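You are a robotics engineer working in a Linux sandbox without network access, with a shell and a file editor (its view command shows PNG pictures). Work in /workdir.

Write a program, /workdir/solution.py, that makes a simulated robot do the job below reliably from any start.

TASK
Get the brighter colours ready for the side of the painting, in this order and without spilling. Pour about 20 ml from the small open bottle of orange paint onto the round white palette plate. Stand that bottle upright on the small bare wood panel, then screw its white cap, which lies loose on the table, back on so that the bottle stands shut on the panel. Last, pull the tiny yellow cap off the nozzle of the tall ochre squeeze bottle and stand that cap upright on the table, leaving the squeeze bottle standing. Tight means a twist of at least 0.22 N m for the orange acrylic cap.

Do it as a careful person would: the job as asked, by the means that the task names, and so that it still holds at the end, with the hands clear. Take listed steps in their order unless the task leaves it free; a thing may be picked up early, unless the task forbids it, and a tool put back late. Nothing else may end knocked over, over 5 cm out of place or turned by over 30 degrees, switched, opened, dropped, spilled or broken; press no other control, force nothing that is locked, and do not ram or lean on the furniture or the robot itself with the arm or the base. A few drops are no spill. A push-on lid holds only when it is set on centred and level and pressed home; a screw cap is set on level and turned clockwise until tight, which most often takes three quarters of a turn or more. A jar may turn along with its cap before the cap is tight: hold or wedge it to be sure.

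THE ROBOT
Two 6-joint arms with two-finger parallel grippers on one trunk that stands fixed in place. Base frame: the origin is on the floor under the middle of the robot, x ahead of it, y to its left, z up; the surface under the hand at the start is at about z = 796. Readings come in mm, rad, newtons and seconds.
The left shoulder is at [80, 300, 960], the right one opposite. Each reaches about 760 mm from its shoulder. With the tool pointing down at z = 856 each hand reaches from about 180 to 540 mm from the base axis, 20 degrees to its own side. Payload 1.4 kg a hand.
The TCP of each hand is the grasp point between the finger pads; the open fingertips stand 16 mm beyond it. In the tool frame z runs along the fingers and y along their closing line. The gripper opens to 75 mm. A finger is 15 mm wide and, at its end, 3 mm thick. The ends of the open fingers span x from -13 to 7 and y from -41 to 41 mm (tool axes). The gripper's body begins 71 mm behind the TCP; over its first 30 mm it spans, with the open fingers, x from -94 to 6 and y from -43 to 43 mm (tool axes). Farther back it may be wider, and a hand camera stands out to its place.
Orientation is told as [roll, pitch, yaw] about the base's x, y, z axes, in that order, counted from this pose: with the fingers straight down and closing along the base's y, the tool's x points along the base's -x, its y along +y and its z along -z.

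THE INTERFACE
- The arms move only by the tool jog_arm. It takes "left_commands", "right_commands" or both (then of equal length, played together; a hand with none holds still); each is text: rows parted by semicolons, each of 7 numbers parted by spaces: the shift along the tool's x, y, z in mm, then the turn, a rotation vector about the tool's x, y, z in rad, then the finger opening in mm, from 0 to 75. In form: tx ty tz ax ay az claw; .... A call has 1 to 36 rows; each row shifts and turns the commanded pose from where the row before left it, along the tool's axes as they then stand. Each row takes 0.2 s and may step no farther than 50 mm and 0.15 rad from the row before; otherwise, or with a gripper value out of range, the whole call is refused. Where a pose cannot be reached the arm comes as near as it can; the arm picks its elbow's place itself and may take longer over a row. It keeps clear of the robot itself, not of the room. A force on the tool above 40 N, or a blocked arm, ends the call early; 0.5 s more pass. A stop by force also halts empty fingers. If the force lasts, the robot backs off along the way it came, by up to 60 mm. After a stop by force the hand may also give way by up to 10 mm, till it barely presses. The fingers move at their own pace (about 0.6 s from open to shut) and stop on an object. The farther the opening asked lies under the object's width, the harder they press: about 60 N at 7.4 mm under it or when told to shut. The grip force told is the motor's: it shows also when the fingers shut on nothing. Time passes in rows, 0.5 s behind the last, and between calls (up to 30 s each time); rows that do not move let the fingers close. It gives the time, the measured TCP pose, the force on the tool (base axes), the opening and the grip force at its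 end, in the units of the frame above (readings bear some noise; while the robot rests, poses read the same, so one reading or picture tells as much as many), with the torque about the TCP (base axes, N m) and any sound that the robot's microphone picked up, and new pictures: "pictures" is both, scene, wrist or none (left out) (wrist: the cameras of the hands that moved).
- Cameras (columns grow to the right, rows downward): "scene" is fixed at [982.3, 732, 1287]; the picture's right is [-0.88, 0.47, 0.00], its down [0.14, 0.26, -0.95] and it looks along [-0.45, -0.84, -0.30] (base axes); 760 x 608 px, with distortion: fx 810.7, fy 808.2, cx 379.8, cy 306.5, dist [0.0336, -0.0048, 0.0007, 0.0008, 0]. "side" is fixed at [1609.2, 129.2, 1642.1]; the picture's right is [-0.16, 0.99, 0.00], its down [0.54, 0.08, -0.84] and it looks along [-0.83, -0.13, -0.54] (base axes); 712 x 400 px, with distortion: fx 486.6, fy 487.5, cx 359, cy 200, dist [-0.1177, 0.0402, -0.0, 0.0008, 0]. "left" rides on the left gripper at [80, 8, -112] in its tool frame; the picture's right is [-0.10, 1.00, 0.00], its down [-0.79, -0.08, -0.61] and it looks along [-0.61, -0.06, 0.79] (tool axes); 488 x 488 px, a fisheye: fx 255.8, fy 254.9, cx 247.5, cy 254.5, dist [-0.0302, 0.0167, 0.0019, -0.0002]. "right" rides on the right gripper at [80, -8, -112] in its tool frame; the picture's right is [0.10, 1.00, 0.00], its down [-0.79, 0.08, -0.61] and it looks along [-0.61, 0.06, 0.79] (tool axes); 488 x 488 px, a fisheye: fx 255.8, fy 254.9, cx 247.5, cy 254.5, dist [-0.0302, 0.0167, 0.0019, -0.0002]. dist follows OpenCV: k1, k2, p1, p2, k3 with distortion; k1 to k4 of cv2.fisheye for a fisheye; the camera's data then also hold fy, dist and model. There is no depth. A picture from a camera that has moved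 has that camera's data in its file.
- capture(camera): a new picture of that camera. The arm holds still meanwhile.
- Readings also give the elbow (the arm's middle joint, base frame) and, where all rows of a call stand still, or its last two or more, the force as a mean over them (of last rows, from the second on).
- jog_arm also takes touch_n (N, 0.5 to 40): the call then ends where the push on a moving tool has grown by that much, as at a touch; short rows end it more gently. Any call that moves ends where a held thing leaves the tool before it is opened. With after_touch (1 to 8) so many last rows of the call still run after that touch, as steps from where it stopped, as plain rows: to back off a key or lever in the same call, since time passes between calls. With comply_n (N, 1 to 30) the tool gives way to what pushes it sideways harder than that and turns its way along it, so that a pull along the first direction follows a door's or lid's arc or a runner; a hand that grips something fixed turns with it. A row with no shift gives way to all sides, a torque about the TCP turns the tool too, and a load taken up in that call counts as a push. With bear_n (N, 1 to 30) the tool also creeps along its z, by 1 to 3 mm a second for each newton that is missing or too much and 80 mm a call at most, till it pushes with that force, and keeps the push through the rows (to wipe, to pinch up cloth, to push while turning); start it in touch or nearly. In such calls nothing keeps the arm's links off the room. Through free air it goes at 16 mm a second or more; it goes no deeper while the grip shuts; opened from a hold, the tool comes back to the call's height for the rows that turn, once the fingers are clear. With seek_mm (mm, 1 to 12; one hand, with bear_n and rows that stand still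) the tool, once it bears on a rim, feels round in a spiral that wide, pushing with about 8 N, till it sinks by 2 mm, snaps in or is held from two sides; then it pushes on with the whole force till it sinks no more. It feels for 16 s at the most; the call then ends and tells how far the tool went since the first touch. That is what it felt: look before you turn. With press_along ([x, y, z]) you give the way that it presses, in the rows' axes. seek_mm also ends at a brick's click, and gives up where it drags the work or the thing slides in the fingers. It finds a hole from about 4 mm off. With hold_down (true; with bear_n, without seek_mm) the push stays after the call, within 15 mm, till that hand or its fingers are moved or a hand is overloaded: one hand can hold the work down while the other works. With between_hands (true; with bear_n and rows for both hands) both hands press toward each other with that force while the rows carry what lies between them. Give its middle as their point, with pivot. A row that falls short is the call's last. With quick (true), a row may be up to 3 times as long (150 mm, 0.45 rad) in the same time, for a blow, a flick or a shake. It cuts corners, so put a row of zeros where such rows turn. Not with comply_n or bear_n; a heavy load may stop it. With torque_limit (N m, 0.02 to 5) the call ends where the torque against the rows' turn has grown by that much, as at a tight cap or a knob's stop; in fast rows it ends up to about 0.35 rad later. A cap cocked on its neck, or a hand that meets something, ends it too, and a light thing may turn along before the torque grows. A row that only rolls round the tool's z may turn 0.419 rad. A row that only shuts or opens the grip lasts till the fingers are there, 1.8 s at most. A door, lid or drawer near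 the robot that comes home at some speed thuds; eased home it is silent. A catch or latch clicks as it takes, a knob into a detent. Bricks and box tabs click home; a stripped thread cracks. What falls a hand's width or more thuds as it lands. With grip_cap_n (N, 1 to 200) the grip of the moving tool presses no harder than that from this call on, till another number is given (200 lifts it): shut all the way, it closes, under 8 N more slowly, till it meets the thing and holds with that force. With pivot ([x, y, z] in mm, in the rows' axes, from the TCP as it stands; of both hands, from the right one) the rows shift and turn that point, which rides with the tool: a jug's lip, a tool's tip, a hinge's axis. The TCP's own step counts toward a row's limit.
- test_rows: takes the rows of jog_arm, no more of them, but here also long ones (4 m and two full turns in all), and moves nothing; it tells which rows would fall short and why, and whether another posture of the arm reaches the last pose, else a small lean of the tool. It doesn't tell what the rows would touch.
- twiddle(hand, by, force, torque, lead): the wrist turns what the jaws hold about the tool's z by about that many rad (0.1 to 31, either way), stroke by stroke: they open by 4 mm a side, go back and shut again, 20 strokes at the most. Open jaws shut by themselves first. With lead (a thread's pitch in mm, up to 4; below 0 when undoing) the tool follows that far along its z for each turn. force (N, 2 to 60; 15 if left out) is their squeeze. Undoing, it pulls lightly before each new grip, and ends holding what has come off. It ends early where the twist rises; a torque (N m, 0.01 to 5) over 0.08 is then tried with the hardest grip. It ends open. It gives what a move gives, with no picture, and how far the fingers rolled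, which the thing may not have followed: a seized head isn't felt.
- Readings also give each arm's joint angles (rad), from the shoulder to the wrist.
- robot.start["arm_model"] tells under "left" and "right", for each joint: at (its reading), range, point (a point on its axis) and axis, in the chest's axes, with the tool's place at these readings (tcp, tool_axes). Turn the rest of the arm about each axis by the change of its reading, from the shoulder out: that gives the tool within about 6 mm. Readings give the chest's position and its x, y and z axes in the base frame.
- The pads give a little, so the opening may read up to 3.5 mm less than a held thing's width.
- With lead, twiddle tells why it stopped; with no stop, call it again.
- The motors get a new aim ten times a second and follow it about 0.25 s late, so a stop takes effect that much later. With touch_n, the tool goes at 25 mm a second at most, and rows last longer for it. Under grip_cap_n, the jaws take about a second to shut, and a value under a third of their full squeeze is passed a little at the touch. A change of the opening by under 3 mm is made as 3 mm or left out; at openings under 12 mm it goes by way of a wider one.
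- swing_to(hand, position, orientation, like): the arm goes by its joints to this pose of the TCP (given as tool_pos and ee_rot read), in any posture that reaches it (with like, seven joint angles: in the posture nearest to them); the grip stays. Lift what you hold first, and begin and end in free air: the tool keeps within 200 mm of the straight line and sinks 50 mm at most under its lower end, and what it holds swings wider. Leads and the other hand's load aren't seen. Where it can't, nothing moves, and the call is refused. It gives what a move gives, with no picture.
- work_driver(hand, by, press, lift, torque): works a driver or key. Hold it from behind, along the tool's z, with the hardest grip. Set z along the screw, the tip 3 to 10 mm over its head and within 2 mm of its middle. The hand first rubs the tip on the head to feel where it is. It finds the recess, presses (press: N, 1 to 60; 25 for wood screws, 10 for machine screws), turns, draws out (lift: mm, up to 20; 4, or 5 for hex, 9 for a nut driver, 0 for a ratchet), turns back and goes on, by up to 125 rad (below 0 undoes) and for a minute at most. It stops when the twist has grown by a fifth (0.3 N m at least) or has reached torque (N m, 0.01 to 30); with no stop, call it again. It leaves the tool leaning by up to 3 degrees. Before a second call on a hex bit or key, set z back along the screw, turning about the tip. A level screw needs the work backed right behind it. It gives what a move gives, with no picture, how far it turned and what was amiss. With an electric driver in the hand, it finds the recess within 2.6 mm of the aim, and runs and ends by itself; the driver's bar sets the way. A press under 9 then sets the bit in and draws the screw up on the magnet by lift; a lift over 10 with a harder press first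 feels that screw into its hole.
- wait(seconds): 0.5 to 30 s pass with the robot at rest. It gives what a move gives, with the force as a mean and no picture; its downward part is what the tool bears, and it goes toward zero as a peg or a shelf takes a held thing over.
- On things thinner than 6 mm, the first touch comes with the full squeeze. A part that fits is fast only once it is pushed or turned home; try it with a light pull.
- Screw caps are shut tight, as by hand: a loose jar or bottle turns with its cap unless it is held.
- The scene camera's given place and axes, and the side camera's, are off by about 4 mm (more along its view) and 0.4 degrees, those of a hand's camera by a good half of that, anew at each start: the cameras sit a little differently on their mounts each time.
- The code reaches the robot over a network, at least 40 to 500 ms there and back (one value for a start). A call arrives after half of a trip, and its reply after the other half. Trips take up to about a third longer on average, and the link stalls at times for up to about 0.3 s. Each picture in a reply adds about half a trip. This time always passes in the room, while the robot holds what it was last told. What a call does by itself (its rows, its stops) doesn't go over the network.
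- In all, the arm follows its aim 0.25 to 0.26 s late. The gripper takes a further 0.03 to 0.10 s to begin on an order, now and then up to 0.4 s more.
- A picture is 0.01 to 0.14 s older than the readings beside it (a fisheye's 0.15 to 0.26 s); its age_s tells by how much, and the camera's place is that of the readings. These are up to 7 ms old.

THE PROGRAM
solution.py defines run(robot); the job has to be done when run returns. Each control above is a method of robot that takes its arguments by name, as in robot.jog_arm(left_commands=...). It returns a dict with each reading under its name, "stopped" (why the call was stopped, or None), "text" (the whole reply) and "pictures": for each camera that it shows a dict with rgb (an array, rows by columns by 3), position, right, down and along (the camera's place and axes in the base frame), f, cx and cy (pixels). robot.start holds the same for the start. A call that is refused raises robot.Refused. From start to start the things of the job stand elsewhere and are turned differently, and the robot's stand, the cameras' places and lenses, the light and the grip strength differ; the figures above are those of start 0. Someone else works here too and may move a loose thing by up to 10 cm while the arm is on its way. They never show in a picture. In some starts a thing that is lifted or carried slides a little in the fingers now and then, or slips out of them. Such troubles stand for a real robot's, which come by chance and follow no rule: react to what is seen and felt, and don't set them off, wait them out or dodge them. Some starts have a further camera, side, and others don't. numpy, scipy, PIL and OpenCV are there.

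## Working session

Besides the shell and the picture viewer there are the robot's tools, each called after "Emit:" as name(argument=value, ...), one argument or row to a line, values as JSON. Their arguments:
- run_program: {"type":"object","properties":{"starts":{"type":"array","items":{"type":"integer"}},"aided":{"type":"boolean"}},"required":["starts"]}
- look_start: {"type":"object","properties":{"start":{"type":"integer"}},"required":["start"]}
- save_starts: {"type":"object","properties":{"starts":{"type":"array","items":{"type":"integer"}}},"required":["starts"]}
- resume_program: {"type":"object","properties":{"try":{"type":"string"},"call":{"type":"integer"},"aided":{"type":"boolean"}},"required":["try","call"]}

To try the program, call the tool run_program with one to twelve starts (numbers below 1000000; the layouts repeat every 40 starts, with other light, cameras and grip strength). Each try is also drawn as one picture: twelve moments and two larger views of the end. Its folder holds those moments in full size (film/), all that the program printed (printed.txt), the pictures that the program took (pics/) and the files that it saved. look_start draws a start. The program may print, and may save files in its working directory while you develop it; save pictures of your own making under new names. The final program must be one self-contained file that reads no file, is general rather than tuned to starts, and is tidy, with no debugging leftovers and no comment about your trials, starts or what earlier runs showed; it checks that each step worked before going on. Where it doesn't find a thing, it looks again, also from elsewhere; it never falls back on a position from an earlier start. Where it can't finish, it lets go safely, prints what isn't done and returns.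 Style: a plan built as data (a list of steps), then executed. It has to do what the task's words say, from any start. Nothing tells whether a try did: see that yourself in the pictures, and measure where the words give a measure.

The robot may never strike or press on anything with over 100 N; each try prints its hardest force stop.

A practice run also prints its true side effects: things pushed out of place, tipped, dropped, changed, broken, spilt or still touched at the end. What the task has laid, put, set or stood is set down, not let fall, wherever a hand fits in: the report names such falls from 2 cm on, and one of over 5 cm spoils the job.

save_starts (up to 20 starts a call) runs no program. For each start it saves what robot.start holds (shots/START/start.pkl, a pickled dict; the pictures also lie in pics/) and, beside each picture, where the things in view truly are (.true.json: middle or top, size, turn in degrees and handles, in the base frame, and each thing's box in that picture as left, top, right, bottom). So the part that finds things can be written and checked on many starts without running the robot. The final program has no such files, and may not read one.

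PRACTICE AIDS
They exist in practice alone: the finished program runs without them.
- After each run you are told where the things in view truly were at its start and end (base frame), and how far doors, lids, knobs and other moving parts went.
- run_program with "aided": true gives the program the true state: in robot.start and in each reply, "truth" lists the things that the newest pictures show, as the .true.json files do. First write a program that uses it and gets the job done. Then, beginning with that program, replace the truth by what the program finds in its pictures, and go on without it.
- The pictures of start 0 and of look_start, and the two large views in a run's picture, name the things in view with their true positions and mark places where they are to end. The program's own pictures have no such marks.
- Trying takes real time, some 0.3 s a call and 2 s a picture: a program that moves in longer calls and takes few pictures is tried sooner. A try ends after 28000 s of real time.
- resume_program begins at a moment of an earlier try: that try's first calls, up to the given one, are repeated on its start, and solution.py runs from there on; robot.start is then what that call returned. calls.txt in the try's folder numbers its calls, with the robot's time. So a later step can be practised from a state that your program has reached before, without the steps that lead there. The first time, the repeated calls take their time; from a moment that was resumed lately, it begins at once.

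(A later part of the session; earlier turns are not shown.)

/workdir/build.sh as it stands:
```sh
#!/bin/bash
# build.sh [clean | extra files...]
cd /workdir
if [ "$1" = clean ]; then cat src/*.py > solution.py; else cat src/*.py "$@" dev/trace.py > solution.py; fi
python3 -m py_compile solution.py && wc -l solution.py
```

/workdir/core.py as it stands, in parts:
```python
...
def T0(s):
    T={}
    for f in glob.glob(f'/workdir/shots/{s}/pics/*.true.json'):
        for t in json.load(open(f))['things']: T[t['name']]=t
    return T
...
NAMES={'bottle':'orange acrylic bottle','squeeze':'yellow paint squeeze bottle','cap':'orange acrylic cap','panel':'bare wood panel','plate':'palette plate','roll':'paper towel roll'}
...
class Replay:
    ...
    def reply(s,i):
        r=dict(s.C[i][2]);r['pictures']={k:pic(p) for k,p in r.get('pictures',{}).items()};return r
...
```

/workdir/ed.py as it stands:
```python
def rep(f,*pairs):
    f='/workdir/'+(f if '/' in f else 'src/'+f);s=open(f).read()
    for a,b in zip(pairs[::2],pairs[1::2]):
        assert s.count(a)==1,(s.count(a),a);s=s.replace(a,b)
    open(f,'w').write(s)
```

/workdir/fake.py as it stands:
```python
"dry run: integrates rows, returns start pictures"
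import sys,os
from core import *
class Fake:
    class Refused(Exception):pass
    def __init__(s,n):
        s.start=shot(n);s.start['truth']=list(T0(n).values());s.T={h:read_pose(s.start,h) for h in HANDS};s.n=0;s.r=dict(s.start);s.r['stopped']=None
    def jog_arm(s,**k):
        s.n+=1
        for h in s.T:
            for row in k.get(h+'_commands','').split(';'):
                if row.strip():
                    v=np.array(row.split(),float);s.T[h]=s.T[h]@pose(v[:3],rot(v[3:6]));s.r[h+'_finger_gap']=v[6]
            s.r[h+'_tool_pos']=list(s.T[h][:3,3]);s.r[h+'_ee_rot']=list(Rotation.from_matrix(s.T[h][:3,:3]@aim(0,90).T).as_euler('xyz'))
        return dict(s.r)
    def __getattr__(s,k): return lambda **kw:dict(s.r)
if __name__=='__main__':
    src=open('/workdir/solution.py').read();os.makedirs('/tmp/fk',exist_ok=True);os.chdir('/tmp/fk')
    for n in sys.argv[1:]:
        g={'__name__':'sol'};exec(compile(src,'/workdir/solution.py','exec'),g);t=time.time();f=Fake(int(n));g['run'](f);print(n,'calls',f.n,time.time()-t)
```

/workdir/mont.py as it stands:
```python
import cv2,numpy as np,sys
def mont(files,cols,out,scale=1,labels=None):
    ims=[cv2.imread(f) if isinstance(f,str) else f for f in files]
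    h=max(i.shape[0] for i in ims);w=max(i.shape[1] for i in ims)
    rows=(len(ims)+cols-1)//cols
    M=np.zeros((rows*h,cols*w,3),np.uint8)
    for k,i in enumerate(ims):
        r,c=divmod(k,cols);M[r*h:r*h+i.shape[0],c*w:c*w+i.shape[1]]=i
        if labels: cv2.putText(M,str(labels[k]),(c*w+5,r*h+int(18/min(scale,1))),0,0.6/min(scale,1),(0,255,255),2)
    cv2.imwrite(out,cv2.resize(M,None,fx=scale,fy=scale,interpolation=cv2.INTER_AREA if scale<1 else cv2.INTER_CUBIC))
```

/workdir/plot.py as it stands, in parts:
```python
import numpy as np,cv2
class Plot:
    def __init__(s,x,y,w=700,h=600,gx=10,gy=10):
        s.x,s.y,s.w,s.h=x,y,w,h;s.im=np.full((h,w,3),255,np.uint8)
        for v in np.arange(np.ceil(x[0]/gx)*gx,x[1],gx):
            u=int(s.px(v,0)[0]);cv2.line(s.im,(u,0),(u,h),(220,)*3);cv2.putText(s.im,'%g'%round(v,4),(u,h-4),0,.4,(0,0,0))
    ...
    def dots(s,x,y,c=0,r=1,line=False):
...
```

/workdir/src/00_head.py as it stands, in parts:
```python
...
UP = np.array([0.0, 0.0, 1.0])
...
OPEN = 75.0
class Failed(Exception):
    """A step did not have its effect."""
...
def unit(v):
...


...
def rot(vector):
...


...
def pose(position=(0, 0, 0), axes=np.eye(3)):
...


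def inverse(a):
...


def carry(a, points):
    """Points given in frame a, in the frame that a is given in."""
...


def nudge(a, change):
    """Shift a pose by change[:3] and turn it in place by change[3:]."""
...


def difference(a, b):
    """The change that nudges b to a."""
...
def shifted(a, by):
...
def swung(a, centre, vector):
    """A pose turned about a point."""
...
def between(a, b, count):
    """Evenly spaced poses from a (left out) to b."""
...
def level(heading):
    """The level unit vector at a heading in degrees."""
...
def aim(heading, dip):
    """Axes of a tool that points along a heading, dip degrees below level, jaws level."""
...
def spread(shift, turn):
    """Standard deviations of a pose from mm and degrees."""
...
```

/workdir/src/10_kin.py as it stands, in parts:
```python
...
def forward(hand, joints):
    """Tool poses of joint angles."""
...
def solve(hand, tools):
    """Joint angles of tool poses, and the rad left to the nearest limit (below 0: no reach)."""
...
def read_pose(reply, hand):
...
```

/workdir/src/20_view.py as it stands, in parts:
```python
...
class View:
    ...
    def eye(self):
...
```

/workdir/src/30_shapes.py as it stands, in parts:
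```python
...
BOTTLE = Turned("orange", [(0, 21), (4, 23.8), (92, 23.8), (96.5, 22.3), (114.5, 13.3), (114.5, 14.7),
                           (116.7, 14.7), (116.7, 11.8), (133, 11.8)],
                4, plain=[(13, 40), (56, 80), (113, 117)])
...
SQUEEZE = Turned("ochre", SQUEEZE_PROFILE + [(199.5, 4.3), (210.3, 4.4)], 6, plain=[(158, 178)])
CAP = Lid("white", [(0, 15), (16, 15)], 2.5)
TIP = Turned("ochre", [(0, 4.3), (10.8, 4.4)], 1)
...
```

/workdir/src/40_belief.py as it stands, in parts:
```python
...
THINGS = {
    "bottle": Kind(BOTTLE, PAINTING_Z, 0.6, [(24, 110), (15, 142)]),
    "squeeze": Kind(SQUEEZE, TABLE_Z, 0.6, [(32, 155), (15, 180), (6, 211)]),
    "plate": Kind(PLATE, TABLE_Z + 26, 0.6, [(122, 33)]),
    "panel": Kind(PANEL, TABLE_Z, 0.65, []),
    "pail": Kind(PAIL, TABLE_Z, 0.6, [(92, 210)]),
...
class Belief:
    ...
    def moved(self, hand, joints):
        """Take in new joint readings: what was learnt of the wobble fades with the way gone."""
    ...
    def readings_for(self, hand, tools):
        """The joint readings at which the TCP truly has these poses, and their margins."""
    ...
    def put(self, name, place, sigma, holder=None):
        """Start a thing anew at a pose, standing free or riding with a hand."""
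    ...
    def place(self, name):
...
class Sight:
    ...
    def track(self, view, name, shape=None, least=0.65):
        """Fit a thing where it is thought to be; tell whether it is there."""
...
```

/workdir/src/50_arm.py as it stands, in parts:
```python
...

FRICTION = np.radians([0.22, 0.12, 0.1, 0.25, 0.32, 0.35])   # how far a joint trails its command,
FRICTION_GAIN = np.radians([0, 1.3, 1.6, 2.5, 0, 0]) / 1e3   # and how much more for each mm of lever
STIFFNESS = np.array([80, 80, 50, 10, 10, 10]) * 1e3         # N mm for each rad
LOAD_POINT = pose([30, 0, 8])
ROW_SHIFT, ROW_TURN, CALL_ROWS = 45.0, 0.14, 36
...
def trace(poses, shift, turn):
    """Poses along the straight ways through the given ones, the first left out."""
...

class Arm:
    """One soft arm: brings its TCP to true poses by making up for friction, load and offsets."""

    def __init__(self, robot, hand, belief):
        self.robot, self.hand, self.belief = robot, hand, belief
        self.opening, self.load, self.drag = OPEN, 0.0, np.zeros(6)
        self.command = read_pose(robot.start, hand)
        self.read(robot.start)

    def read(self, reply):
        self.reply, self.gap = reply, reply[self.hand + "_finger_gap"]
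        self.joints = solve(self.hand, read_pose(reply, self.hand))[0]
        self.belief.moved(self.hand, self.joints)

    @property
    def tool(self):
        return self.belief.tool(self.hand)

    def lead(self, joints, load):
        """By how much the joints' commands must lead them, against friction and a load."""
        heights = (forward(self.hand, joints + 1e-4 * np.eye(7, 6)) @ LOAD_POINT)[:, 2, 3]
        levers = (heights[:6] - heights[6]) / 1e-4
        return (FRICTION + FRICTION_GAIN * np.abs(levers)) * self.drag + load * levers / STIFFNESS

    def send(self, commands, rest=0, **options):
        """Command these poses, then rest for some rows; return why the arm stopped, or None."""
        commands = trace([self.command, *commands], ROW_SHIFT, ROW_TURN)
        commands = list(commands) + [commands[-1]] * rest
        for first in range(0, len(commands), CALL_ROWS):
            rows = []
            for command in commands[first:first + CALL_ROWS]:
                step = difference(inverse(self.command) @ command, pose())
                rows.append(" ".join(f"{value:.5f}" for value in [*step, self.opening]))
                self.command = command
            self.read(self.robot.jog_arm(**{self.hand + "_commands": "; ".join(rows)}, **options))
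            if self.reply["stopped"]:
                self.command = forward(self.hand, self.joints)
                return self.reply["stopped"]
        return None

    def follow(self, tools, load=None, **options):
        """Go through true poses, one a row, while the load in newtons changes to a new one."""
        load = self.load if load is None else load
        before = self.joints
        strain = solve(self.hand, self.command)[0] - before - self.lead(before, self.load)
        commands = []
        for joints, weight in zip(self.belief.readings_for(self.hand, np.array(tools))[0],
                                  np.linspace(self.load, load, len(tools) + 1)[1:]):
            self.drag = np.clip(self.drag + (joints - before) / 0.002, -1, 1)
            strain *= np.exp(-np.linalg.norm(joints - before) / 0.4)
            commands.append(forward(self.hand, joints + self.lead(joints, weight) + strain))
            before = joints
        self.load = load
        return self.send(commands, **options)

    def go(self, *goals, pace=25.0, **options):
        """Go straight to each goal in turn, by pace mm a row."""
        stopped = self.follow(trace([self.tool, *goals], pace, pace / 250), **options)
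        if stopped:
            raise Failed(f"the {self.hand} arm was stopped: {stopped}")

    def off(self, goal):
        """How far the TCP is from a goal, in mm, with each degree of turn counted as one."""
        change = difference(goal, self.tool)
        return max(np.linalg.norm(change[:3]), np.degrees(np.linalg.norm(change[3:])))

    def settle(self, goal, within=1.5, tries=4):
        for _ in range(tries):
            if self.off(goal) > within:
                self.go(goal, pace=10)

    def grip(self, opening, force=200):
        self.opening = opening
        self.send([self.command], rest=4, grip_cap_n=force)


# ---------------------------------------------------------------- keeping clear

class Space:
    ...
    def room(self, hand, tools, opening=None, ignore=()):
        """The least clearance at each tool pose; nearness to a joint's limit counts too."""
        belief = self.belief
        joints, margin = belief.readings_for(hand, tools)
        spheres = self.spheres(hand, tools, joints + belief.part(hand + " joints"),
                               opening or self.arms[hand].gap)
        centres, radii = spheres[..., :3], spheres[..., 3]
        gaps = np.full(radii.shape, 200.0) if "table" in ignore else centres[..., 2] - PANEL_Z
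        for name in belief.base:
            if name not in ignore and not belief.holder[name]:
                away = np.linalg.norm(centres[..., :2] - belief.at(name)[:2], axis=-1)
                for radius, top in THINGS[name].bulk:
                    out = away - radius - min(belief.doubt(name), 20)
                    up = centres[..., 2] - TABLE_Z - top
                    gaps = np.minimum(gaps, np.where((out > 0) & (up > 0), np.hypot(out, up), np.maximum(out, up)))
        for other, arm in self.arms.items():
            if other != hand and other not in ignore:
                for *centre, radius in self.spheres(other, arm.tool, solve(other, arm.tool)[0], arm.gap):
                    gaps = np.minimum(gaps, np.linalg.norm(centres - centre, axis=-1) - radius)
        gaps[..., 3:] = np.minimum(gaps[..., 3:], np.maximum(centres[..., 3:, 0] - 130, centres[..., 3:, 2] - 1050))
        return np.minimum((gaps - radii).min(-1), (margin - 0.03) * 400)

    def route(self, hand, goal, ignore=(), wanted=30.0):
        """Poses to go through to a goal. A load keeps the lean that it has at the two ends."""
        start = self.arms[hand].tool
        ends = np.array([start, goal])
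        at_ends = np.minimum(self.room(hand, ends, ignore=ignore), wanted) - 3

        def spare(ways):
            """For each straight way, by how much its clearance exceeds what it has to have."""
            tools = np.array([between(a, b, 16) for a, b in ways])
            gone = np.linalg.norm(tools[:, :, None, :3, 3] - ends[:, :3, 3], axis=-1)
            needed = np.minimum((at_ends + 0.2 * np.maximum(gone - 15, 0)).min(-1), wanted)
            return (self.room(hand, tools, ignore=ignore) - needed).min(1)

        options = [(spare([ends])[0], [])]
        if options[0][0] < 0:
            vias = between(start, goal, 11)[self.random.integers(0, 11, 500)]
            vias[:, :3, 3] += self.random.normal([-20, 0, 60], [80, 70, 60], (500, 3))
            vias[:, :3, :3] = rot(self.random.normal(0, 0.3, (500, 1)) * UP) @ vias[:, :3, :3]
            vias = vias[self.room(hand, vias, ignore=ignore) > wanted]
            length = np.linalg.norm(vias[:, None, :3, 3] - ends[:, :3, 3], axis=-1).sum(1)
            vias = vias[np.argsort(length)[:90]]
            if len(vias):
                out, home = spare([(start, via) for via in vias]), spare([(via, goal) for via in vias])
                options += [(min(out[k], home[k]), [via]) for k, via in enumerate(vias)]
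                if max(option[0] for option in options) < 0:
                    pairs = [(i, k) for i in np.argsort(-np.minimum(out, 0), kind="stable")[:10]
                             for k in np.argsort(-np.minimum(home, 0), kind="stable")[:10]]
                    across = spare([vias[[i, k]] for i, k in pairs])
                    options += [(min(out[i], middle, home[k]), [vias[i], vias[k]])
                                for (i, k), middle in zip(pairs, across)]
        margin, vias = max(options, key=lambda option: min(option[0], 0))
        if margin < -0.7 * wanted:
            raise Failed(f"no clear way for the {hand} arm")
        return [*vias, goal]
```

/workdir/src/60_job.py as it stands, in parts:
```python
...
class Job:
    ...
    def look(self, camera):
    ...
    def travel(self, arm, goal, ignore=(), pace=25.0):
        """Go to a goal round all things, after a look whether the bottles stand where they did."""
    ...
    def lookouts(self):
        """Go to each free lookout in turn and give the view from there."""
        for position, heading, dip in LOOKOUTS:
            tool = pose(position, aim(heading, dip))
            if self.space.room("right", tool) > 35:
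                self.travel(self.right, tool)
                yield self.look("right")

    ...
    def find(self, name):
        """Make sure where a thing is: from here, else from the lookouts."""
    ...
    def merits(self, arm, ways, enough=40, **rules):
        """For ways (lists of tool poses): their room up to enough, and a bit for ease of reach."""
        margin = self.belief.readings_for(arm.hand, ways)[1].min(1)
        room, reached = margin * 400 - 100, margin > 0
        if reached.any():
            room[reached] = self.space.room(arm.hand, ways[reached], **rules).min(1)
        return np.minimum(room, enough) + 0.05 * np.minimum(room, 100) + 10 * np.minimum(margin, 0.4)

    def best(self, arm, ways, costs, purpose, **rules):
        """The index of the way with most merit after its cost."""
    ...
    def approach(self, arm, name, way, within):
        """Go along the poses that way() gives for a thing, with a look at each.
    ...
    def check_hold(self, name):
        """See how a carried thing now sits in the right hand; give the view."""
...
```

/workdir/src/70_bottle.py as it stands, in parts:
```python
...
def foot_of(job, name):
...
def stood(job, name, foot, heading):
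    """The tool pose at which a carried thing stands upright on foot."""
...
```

```bash
cd /workdir && cat > t14.py <<'EOF'
from core import *
for s in range(40):
    t=T0(s);print(s,*[(k,np.round(t[NAMES[k]]['centre'][:2]).astype(int).tolist()) for k in ('panel','cap','squeeze','roll') if NAMES[k] in t],end=' | ' if s%2==0 else '\n')
for dip in (90,84,78,70):
  print('dip',dip)
  for r in (330,360,390,420,450,480,510):
    o=[]
    for h in range(-120,121,20):
        base=aim(0,dip);T=pose((60+r,-300,938),rot(UP*np.radians(h))@base)
        q,m=solve('right',T);o.append('%5.2f'%m)
    print(r,*o)
EOF
python3 t14.py
```

```text
0 ('panel', [429, -190]) ('cap', [450, -310]) ('squeeze', [557, -169]) ('roll', [641, -363]) | 1 ('panel', [465, -189]) ('cap', [450, -310]) ('squeeze', [605, -262]) ('roll', [641, -363])
2 ('panel', [440, -235]) ('cap', [450, -360]) ('squeeze', [571, -282]) ('roll', [641, -413]) | 3 ('panel', [440, -235]) ('cap', [450, -360]) ('squeeze', [531, -369]) ('roll', [641, -413])
4 ('panel', [440, -185]) ('cap', [450, -310]) ('squeeze', [573, -213]) ('roll', [641, -363]) | 5 ('panel', [508, -243]) ('cap', [500, -360]) ('squeeze', [631, -317]) ('roll', [691, -413])
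6 ('panel', [426, -292]) ('cap', [450, -410]) ('squeeze', [570, -361]) ('roll', [641, -463]) | 7 ('panel', [440, -185]) ('cap', [450, -310]) ('squeeze', [578, -268]) ('roll', [641, -363])
8 ('panel', [457, -183]) ('cap', [450, -310]) ('squeeze', [605, -262]) ('roll', [641, -363]) | 9 ('panel', [527, -205]) ('cap', [500, -310]) ('squeeze', [655, -262]) ('roll', [691, -363])
10 ('panel', [490, -235]) ('cap', [500, -360]) ('squeeze', [607, -270]) ('roll', [691, -413]) | 11 ('panel', [472, -194]) ('cap', [450, -310]) ('squeeze', [605, -262]) ('roll', [641, -363])
12 ('panel', [480, -185]) ('cap', [500, -310]) ('squeeze', [634, -222]) ('roll', [691, -363]) | 13 ('panel', [471, -227]) ('cap', [450, -360]) ('squeeze', [521, -377]) ('roll', [641, -413])
14 ('panel', [446, -201]) ('cap', [450, -310]) ('squeeze', [605, -262]) ('roll', [641, -363]) | 15 ('panel', [524, -226]) ('cap', [500, -360]) ('squeeze', [586, -398]) ('roll', [691, -413])
16 ('panel', [490, -185]) ('cap', [500, -310]) ('squeeze', [610, -263]) ('roll', [691, -363]) | 17 ('panel', [490, -185]) ('cap', [500, -310]) ('squeeze', [612, -232]) ('roll', [691, -363])
18 ('panel', [473, -186]) ('cap', [500, -310]) ('squeeze', [573, -352]) ('roll', [691, -363]) | 19 ('panel', [504, -188]) ('cap', [500, -310]) ('squeeze', [655, -262]) ('roll', [691, -363])
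20 ('panel', [490, -235]) ('cap', [500, -360]) ('squeeze', [574, -417]) ('roll', [691, -413]) | 21 ('panel', [459, -174]) ('cap', [450, -310]) ('squeeze', [557, -304]) ('roll', [641, -363])
22 ('panel', [516, -241]) ('cap', [500, -360]) ('squeeze', [587, -408]) ('roll', [691, -413]) | 23 ('panel', [490, -185]) ('cap', [500, -310]) ('squeeze', [575, -368]) ('roll', [691, -363])
24 ('panel', [550, -218]) ('cap', [440, -200]) ('squeeze', [488, -355]) ('roll', [387, -391]) | 25 ('panel', [440, -185]) ('cap', [450, -310]) ('squeeze', [569, -155]) ('roll', [641, -363])
26 ('panel', [451, -186]) ('cap', [450, -310]) ('squeeze', [580, -275]) ('roll', [641, -363]) | 27 ('panel', [434, -244]) ('cap', [450, -360]) ('squeeze', [575, -319]) ('roll', [641, -413])
28 ('panel', [459, -217]) ('cap', [450, -310]) ('squeeze', [539, -337]) ('roll', [641, -363]) | 29 ('panel', [490, -235]) ('cap', [500, -360]) ('squeeze', [614, -259]) ('roll', [691, -413])
30 ('panel', [517, -229]) ('cap', [500, -360]) ('squeeze', [580, -365]) ('roll', [691, -413]) | 31 ('panel', [515, -203]) ('cap', [500, -310]) ('squeeze', [575, -344]) ('roll', [691, -363])
32 ('panel', [480, -200]) ('cap', [500, -310]) ('squeeze', [617, -217]) ('roll', [691, -363]) | 33 ('panel', [440, -285]) ('cap', [450, -410]) ('squeeze', [560, -289]) ('roll', [641, -463])
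34 ('panel', [467, -235]) ('cap', [450, -360]) ('squeeze', [605, -312]) ('roll', [641, -413]) | 35 ('panel', [436, -246]) ('cap', [450, -360]) ('squeeze', [575, -257]) ('roll', [641, -413])
36 ('panel', [570, -176]) ('cap', [500, -310]) ('squeeze', [587, -344]) ('roll', [691, -363]) | 37 ('panel', [490, -235]) ('cap', [500, -360]) ('squeeze', [620, -238]) ('roll', [691, -413])
38 ('panel', [527, -213]) ('cap', [500, -360]) ('squeeze', [579, -360]) ('roll', [691, -413]) | 39 ('panel', [490, -235]) ('cap', [500, -360]) ('squeeze', [609, -253]) ('roll', [691, -413])
dip 90
330  0.09  0.36  0.35  0.33  0.32  0.31  0.30  0.31  0.32  0.33  0.35  0.36  0.09
360  0.08  0.33  0.31  0.29  0.27  0.25  0.25  0.25  0.27  0.29  0.31  0.33  0.08
390  0.07  0.29  0.26  0.22  0.19  0.17  0.17  0.17  0.19  0.22  0.26  0.29  0.07
420  0.06  0.22  0.18  0.13  0.09  0.06  0.04  0.06  0.09  0.13  0.18  0.22  0.06
450  0.05  0.13  0.07 -0.01 -0.12 -0.26 -0.27 -0.26 -0.12 -0.01  0.07  0.13  0.05
480  0.05 -0.02 -0.24 -0.33 -0.40 -0.46 -0.47 -0.46 -0.40 -0.33 -0.24 -0.02  0.05
510 -0.24 -0.34 -0.44 -0.55 -0.63 -0.69 -0.71 -0.69 -0.63 -0.55 -0.44 -0.34 -0.24
dip 84
330  0.03  0.34  0.37  0.39  0.41  0.43  0.43  0.43  0.41  0.39  0.37  0.34  0.03
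360  0.03  0.30  0.33  0.36  0.37  0.38  0.39  0.38  0.37  0.36  0.33  0.30  0.03
390  0.02  0.26  0.28  0.30  0.32  0.32  0.33  0.32  0.32  0.30  0.28  0.26  0.02
420  0.02  0.19  0.21  0.22  0.23  0.24  0.24  0.24  0.23  0.22  0.21  0.19  0.02
450  0.01  0.09  0.10  0.11  0.11  0.11  0.11  0.11  0.11  0.11  0.10  0.09  0.01
480 -0.06 -0.08 -0.12 -0.23 -0.27 -0.29 -0.30 -0.29 -0.27 -0.23 -0.12 -0.08 -0.06
510 -0.38 -0.39 -0.41 -0.45 -0.49 -0.51 -0.52 -0.51 -0.49 -0.45 -0.41 -0.39 -0.38
dip 78
330 -0.02  0.31  0.38  0.45  0.51  0.55  0.56  0.55  0.51  0.45  0.38  0.31 -0.02
360 -0.02  0.27  0.35  0.42  0.48  0.52  0.53  0.52  0.48  0.42  0.35  0.27 -0.02
390 -0.03  0.22  0.30  0.37  0.43  0.47  0.48  0.47  0.43  0.37  0.30  0.22 -0.03
420 -0.03  0.15  0.23  0.31  0.37  0.41  0.42  0.41  0.37  0.31  0.23  0.15 -0.03
450 -0.03  0.05  0.13  0.21  0.27  0.31  0.33  0.31  0.27  0.21  0.13  0.05 -0.03
480 -0.26 -0.16 -0.05  0.04  0.11  0.16  0.18  0.16  0.11  0.04 -0.05 -0.16 -0.26
510 -0.53 -0.44 -0.38 -0.36 -0.34 -0.34 -0.33 -0.34 -0.34 -0.36 -0.38 -0.44 -0.53
dip 70
330 -0.10  0.25  0.39  0.53  0.64  0.71  0.73  0.71  0.64  0.53  0.39  0.25 -0.10
360 -0.10  0.22  0.36  0.50  0.62  0.69  0.72  0.69  0.62  0.50  0.36  0.22 -0.10
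390 -0.10  0.16  0.32  0.46  0.58  0.66  0.69  0.66  0.58  0.46  0.32  0.16 -0.10
420 -0.10  0.09  0.25  0.41  0.54  0.61  0.64  0.61  0.54  0.41  0.25  0.09 -0.10
450 -0.21 -0.03  0.16  0.33  0.47  0.55  0.58  0.55  0.47  0.33  0.16 -0.03 -0.21
480 -0.53 -0.33  0.01  0.22  0.37  0.46  0.50  0.46  0.37  0.22  0.01 -0.33 -0.53
510 -0.73 -0.53 -0.34 -0.24  0.13  0.26  0.30  0.26  0.13 -0.24 -0.34 -0.53 -0.73
```

```bash
cd /workdir
python3 - <<'EOF'
import re
s=open('/workdir/src/50_arm.py').read()
a=s.index('class Arm:');b=s.index('# ---------------------------------------------------------------- keeping clear')
new='''class Arm:
    """One soft arm: brings its TCP to true poses by making up for friction, load and offsets."""

    def __init__(self, robot, hand, belief):
        self.robot, self.hand, self.belief = robot, hand, belief
        self.opening, self.load = OPEN, 0.0
        self.read(robot.start)
        self.rest_here()

    def read(self, reply):
        self.reply, self.gap = reply, reply[self.hand + "_finger_gap"]
        self.joints = solve(self.hand, read_pose(reply, self.hand))[0]
        self.belief.moved(self.hand, self.joints)

    def rest_here(self):
        """Take the present pose for the commanded one, as the robot does after a stop."""
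        self.command, self.goal, self.aimed = forward(self.hand, self.joints), self.tool, self.joints
        self.drag, self.bias = np.zeros(6), np.zeros(6)

    @property
    def tool(self):
        return self.belief.tool(self.hand)

    def lead(self, joints, load):
        """By how much the joints' commands must lead them, against friction and a load."""
        heights = (forward(self.hand, joints + 1e-4 * np.eye(7, 6)) @ LOAD_POINT)[:, 2, 3]
        levers = (heights[:6] - heights[6]) / 1e-4
        return (FRICTION + FRICTION_GAIN * np.abs(levers)) * self.drag + load * levers / STIFFNESS

    def send(self, commands, rest=1, **options):
        """Command these poses, then rest for some rows; return why the arm stopped, or None."""
        commands = trace([self.command, *commands], ROW_SHIFT, ROW_TURN)
        commands = list(commands) + [commands[-1]] * rest
        for first in range(0, len(commands), CALL_ROWS):
            rows = []
            for command in commands[first:first + CALL_ROWS]:
                step = difference(inverse(self.command) @ command, pose())
                rows.append(" ".join(f"{value:.5f}" for value in [*step, self.opening]))
                self.command = command
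            self.read(self.robot.jog_arm(**{self.hand + "_commands": "; ".join(rows)}, **options))
            if self.reply["stopped"]:
                self.rest_here()
                return self.reply["stopped"]
        return None

    def follow(self, tools, load=None, **options):
        """Go through true poses, one a row, while the load in newtons changes to a new one."""
        load, commands = self.load if load is None else load, []
        for tool, weight in zip(tools, np.linspace(self.load, load, len(tools) + 1)[1:]):
            self.bias *= np.exp(-np.linalg.norm(difference(tool, self.goal)[:3]) / BIAS_RANGE)
            joints = self.belief.readings_for(self.hand, nudge(tool, self.bias))[0]
            self.drag = np.clip(self.drag + (joints - self.aimed) / FRICTION_ONSET, -1, 1)
            self.goal, self.aimed = tool, joints
            commands.append(forward(self.hand, joints + self.lead(joints, weight)))
        self.load = load
        return self.send(commands if len(commands) > 2 else between(self.command, commands[-1], 3), **options)

    def go(self, *goals, pace=25.0, **options):
        """Go straight to each goal in turn, by pace mm a row."""
        stopped = self.follow(trace([self.goal, *goals], pace, pace / 250), **options)
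        if stopped:
            raise Failed(f"the {self.hand} arm was stopped: {stopped}")

    def off(self, goal):
        """How far the TCP is from a goal, in mm, with each degree of turn counted as one."""
        change = difference(goal, self.tool)
        return max(np.linalg.norm(change[:3]), np.degrees(np.linalg.norm(change[3:])))

    def settle(self, goal, within=1.2, tries=4):
        """Work off the rest of the error, in free air."""
        for _ in range(tries):
            if self.off(goal) > within:
                self.bias += 0.7 * difference(self.goal, self.tool)
                self.go(goal, pace=10)

    def grip(self, opening, force=200):
        self.opening = opening
        self.send([self.command], rest=4, grip_cap_n=force)


'''
s=s[:a]+new+s[b:]
s=s.replace('''FRICTION = np.radians([0.22, 0.12, 0.1, 0.25, 0.32, 0.35])   # how far a joint trails its command,
FRICTION_GAIN = np.radians([0, 1.3, 1.6, 2.5, 0, 0]) / 1e3   # and how much more for each mm of lever
STIFFNESS = np.array([80, 80, 50, 10, 10, 10]) * 1e3         # N mm for each rad
''','''FRICTION = np.radians([0.18, 0.09, 0.07, 0.17, 0.2, 0.25])   # how far a joint trails its command,
FRICTION_GAIN = np.radians([0, 0.95, 1, 1.6, 0, 0]) / 1e3    # and how much more for each mm of lever
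FRICTION_ONSET = 0.003                                       # rad of way in which that builds up
STIFFNESS = np.array([80, 80, 50, 10, 10, 10]) * 1e3         # N mm for each rad
BIAS_RANGE = 60.0                                            # mm of way for which a correction holds
''')
s=s.replace('''        """The least clearance at each tool pose; nearness to a joint's limit counts too."""''','''        """At each tool pose: the least clearance, and the rad left to the nearest joint limit."""''')
s=s.replace('''        return np.minimum((gaps - radii).min(-1), (margin - 0.03) * 400)
''','''        return (gaps - radii).min(-1), margin
''')
s=s.replace('''        at_ends = np.minimum(self.room(hand, ends, ignore=ignore), wanted) - 3
''','''        room, margin = self.room(hand, ends, ignore=ignore)
        at_ends, least_margin = np.minimum(room, wanted) - 3, min(margin.min() - 0.02, 0.06)
''')
s=s.replace('''            return (self.room(hand, tools, ignore=ignore) - needed).min(1)
''','''            room, margin = self.room(hand, tools, ignore=ignore)
            return np.minimum(room - needed, 400 * (margin - least_margin)).min(1)
''')
s=s.replace('''            vias = vias[self.room(hand, vias, ignore=ignore) > wanted]
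''','''            room, margin = self.room(hand, vias, ignore=ignore)
            vias = vias[(room > wanted) & (margin > 0.1)]
''')
s=s.replace('''        margin, vias = max(options, key=lambda option: min(option[0], 0))
        if margin < -0.7 * wanted:''','''        excess, vias = max(options, key=lambda option: min(option[0], 0))
        if excess < -0.7 * wanted:''')
open('/workdir/src/50_arm.py','w').write(s)
from ed import rep
rep('60_job.py','''            if self.space.room("right", tool) > 35:''','''            room, margin = self.space.room("right", tool)
            if room > 35 and margin > 0.1:''',
'''            room[reached] = self.space.room(arm.hand, ways[reached], **rules).min(1)
''','''            room[reached] = np.minimum(self.space.room(arm.hand, ways[reached], **rules)[0].min(1),
                                       400 * (margin[reached] - 0.03))
''')
EOF
cat ed.py; cat > src/80_caps.py <<'EOF'


# ---------------------------------------------------------------- the two caps

FINGER_CORNER = np.array([5.6, 0, 16.0])    # the fingers' lowest point when the tool dips

# How a cap is taken from above: the tool's dip, the fingers' opening and force, and the
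# height of their lowest point over the cap's rim.
Pinch = namedtuple("Pinch", "dip opening force rise")
CAP_PINCH, TIP_PINCH = Pinch(56, 50, 30, 3.5), Pinch(46, 32, 15, 1.5)
SCREW_FORCE, STROKE_STEP = 50, 2


def pinched(foot, heading, pinch):
    """The tool pose at which the fingers lie round a cap that stands on foot."""
    axes = aim(heading, pinch.dip)
    return pose(foot + pinch.rise * UP - axes @ FINGER_CORNER, axes)


def top_way(foot, heading, pinch):
    """Tool poses that lead from above onto a cap that stands on foot."""
    grasp = pinched(foot, heading, pinch)
    return [shifted(grasp, up * UP - back * level(heading)) for back, up in ((35, 65), (8, 24), (0, 0))]


def pinch_cap(job, name, host, rim, pinch):
    """Close the right hand on a cap whose rim() goes with the place of the thing named host."""
    arm, headings = job.right, range(-80, 101, 5)
    for _ in range(4):
        job.find(host)
        foot = rim()
        heading = headings[job.best(arm, [top_way(foot, heading, pinch) for heading in headings], 0,
                                    f"reach the {name}", opening=pinch.opening, ignore=("table", host))]
        arm.opening = pinch.opening
        job.travel(arm, top_way(foot, heading, pinch)[0])
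        if job.approach(arm, host, lambda: top_way(rim(), heading, pinch), 1.3):
            arm.grip(0, pinch.force)
            shape = THINGS[name].shape
            if abs(arm.gap + 1 - 2 * shape.radius) < 3:
                job.belief.put(name, pose(rim() + UP * shape.height / 2), spread(1.5, 1), "right")
                return
            arm.grip(pinch.opening)
            arm.go(*top_way(foot, heading, pinch)[1::-1], pace=12)
    raise Failed(f"the fingers did not close on the {name}")


def take_cap(job):
    pinch_cap(job, "cap", "cap", lambda: foot_of(job, "cap"), CAP_PINCH)
    job.right.go(shifted(job.right.goal, 30 * UP), pace=8)
    job.check_hold("cap")


def mouth(job):
    return carry(job.belief.place("bottle"), UP * BOTTLE.height / 2)


def stroke_range(job):
    """The headings, from the first to the last, of the widest clockwise stroke that has room."""
    headings = np.arange(110, -61, -5)
    ways = np.array([[pinched(mouth(job) - CAP.height * UP, heading, CAP_PINCH)] for heading in headings])
    merits = job.merits(job.right, ways, enough=20, opening=40, ignore=("table", "bottle", "cap"))
    spans = [(first, last) for first in range(len(headings))
             for last in range(first + 4, min(first + 15, len(headings)))]
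    first, last = max(spans, key=lambda span: merits[span[0]:span[1] + 1].min() + span[1] - span[0])
    return headings[first], headings[last]


def seat_cap(job):
    arm, belief = job.right, job.belief
    heading = stroke_range(job)[0] - 5

    def over_mouth(height):
        return stood(job, "cap", mouth(job) + height * UP, heading)

    job.travel(arm, over_mouth(35), pace=15)
    for height in (35, 8, 5, 5):
        arm.settle(over_mouth(height))
        job.sight.track(job.check_hold("cap"), "bottle")
        view = job.look("left")
        job.sight.track(view, "bottle")
    arm.settle(over_mouth(4), 1)
    job.look("right")
    down = arm.command[:3, :3].T @ -UP
    arm.send([arm.command], rest=4, bear_n=6, seek_mm=5, press_along=down.tolist(), pictures="both")
    print(arm.reply["text"][:600])
    arm.rest_here()


def screw_cap(job):
    arm, belief = job.right, job.belief
    first, last = stroke_range(job)
    for stroke in range(12):
        start = arm.goal
        turns = np.radians(np.arange(STROKE_STEP, first - last - 4, STROKE_STEP))
        stopped = arm.follow([swung(start, mouth(job), -turn * UP) for turn in turns], torque_limit=0.35,
                             pictures="both")
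        if stopped:
            print(arm.reply["text"][:400])
            break
        arm.grip(40)
        arm.go(*[swung(start, mouth(job), -turn * UP) for turn in turns[::-4]], start)
        arm.settle(start)
        arm.grip(0, SCREW_FORCE)
    arm.grip(CAP_PINCH.opening)
    belief.put("cap", pose(mouth(job) - 6 * UP), spread(2, 1))
    arm.go(shifted(arm.tool, 50 * UP), pace=12)


def let_go_of_bottle(job):
    arm = job.left
    arm.grip(OPEN)
    back = -unit(arm.tool[:3, 2] * [1, 1, 0])
    arm.go(shifted(arm.tool, 50 * back + 8 * UP), shifted(arm.tool, 90 * back + 40 * UP), pace=12)
    job.look("left")
    job.look("scene")


def pull_tip(job):
    arm = job.right
    pinch_cap(job, "tip", "squeeze",
              lambda: carry(job.belief.place("squeeze"), UP * (SQUEEZE.height / 2 - TIP.height)), TIP_PINCH)
    start = arm.goal
    for height in (3, 6, 9, 12, 15, 20, 25, 30):
        arm.go(shifted(start, height * UP), pace=2, pictures="both")
EOF
cat > dev/p1.py <<'EOF'

PLAN=[("find the things", survey, {}),("pull",pull_tip,{})]
EOF
./build.sh dev/p1.py; timeout 300 python3 fake.py 3 | tail
```

```text
def rep(f,*pairs):
    f='/workdir/'+(f if '/' in f else 'src/'+f);s=open(f).read()
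    for a,b in zip(pairs[::2],pairs[1::2]):
        assert s.count(a)==1,(s.count(a),a);s=s.replace(a,b)
    open(f,'w').write(s)
1626 solution.py
  failed: pull - the fingers did not close on the tip (call 34)
Could not pull: the fingers did not close on the tip.
Not done: pull
3 calls 12 12.682547092437744
```

Emit:
run_program(
  starts=[3,9],
  aided=true,
)

```text
start 3: the program ran to its end; ended at 51 s after 36 calls; force stops 0; side effects: ochre bottle/cap is still touched; picture: runs/015_start3/film.png
truly, at the start (base frame, mm): orange acrylic bottle middle [470.0, -70.0, 871.0], turned -90.0 degrees; palette plate middle [750.0, -202.0, 816.0], turned -90.0 degrees; bare wood panel middle [440.0, -235.0, 804.0], turned 0.0 degrees; yellow paint squeeze bottle middle [531.0, -369.0, 903.0], turned 118.0 degrees; green flat brush middle [402.0, 357.0, 810.0], turned 28.0 degrees; orange acrylic cap middle [450.0, -360.0, 808.0], turned -90.0 degrees; nozzle cap middle [531.0, -369.0, 1005.0], turned 118.0 degrees; black pencil middle [555.0, 488.0, 804.0], turned 4.0 degrees; red tube plug middle [496.0, 546.0, 810.0], turned 12.0 degrees; paper towel roll middle [641.0, -413.0, 939.0], turned -90.0 degrees; taped painting middle [620.0, 158.0, 802.0], turned -92.0 degrees; roll's loose sheet middle [639.0, -448.0, 940.0], its own corners [[682.0, -407.0, 801.0], [586.0, -438.0, 800.0], [577.0, -429.0, 1076.0], [676.0, -396.0, 1078.0]], 7% lying open; gesso jar lid middle [438.0, 588.0, 829.0], turned -90.0 degrees; clear brush guard middle [567.0, 532.0, 806.0], turned 13.0 degrees; gesso jar middle [438.0, 588.0, 816.0], turned -90.0 degrees; brown pointed brush middle [573.0, 564.0, 808.0], turned -168.0 degrees
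truly, at the end (base frame, mm): orange acrylic bottle middle [470.0, -70.0, 871.0], turned -90.0 degrees; palette plate middle [750.0, -202.0, 816.0], turned -90.0 degrees; bare wood panel middle [440.0, -235.0, 804.0], turned 0.0 degrees; yellow paint squeeze bottle middle [530.0, -369.0, 903.0], turned 117.0 degrees; nozzle cap middle [531.0, -369.0, 1033.0], turned 116.0 degrees; green flat brush middle [402.0, 357.0, 810.0], turned 28.0 degrees; paper towel roll middle [641.0, -413.0, 939.0], turned -90.0 degrees; roll's loose sheet middle [639.0, -448.0, 940.0], its own corners [[682.0, -407.0, 801.0], [586.0, -438.0, 800.0], [577.0, -429.0, 1076.0], [676.0, -396.0, 1078.0]], 7% lying open; orange acrylic cap middle [450.0, -360.0, 808.0], turned -90.0 degrees; black pencil middle [555.0, 488.0, 804.0], turned 4.0 degrees; red tube plug middle [496.0, 546.0, 810.0], turned 12.0 degrees; taped painting middle [620.0, 158.0, 802.0], turned -92.0 degrees; gesso jar lid middle [438.0, 588.0, 829.0], turned -90.0 degrees; black flat brush middle [772.0, -451.0, 902.0], turned 87.0 degrees; clear brush guard middle [567.0, 532.0, 806.0], turned 13.0 degrees; gesso jar middle [438.0, 588.0, 816.0], turned -90.0 degrees
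All done.

start 9: the program ran to its end; ended at 57 s after 37 calls; force stops 0; side effects: none; picture: runs/015_start9/film.png
truly, at the start (base frame, mm): orange acrylic bottle middle [403.0, 18.0, 871.0], turned -56.0 degrees; palette plate middle [800.0, -152.0, 816.0], turned -90.0 degrees; bare wood panel middle [527.0, -205.0, 804.0], turned 91.0 degrees; yellow paint squeeze bottle middle [655.0, -262.0, 903.0], turned -90.0 degrees; orange acrylic cap middle [500.0, -310.0, 808.0], turned -90.0 degrees; green flat brush middle [452.0, 407.0, 810.0], turned 28.0 degrees; nozzle cap middle [655.0, -262.0, 1005.0], turned -90.0 degrees; taped painting middle [670.0, 208.0, 802.0], turned -92.0 degrees; paper towel roll middle [691.0, -363.0, 939.0], turned -90.0 degrees; roll's loose sheet middle [689.0, -398.0, 940.0], its own corners [[732.0, -357.0, 801.0], [636.0, -388.0, 800.0], [627.0, -379.0, 1076.0], [726.0, -346.0, 1078.0]], 7% lying open; black pencil middle [605.0, 538.0, 804.0], turned 4.0 degrees; red tube plug middle [546.0, 596.0, 810.0], turned 12.0 degrees; gesso jar lid middle [488.0, 638.0, 829.0], turned -90.0 degrees; gesso jar middle [488.0, 638.0, 816.0], turned -90.0 degrees; clear brush guard middle [617.0, 582.0, 806.0], turned 13.0 degrees; brown pointed brush middle [623.0, 614.0, 808.0], turned -168.0 degrees
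truly, at the end (base frame, mm): orange acrylic bottle middle [403.0, 18.0, 871.0], turned -56.0 degrees; palette plate middle [800.0, -152.0, 816.0], turned -90.0 degrees; bare wood panel middle [527.0, -205.0, 804.0], turned 91.0 degrees; yellow paint squeeze bottle middle [655.0, -262.0, 903.0], turned -90.0 degrees; nozzle cap middle [655.0, -262.0, 1005.0], turned -90.0 degrees; green flat brush middle [452.0, 407.0, 810.0], turned 28.0 degrees; paper towel roll middle [691.0, -363.0, 939.0], turned -90.0 degrees; roll's loose sheet middle [689.0, -398.0, 940.0], its own corners [[732.0, -357.0, 801.0], [636.0, -388.0, 800.0], [627.0, -379.0, 1076.0], [726.0, -346.0, 1078.0]], 7% lying open; orange acrylic cap middle [500.0, -310.0, 808.0], turned -90.0 degrees; taped painting middle [670.0, 208.0, 802.0], turned -92.0 degrees; black flat brush middle [822.0, -401.0, 902.0], turned 87.0 degrees; black pencil middle [605.0, 538.0, 804.0], turned 4.0 degrees; wide wash brush middle [845.0, -405.0, 901.0], turned 80.0 degrees; water pail middle [850.0, -348.0, 856.0], turned -90.0 degrees; red tube plug middle [546.0, 596.0, 810.0], turned 12.0 degrees; gesso jar lid middle [488.0, 638.0, 829.0], turned -90.0 degrees
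truly, parts that move: pail's wire loop turns from 0 (shut) to 85 (open) degrees: -0 at the start, -0 to -0 on the way, -0 at the end
  failed: pull - there is no room to reach the tip (call 37)
Could not pull: there is no room to reach the tip.
Not done: pull
```

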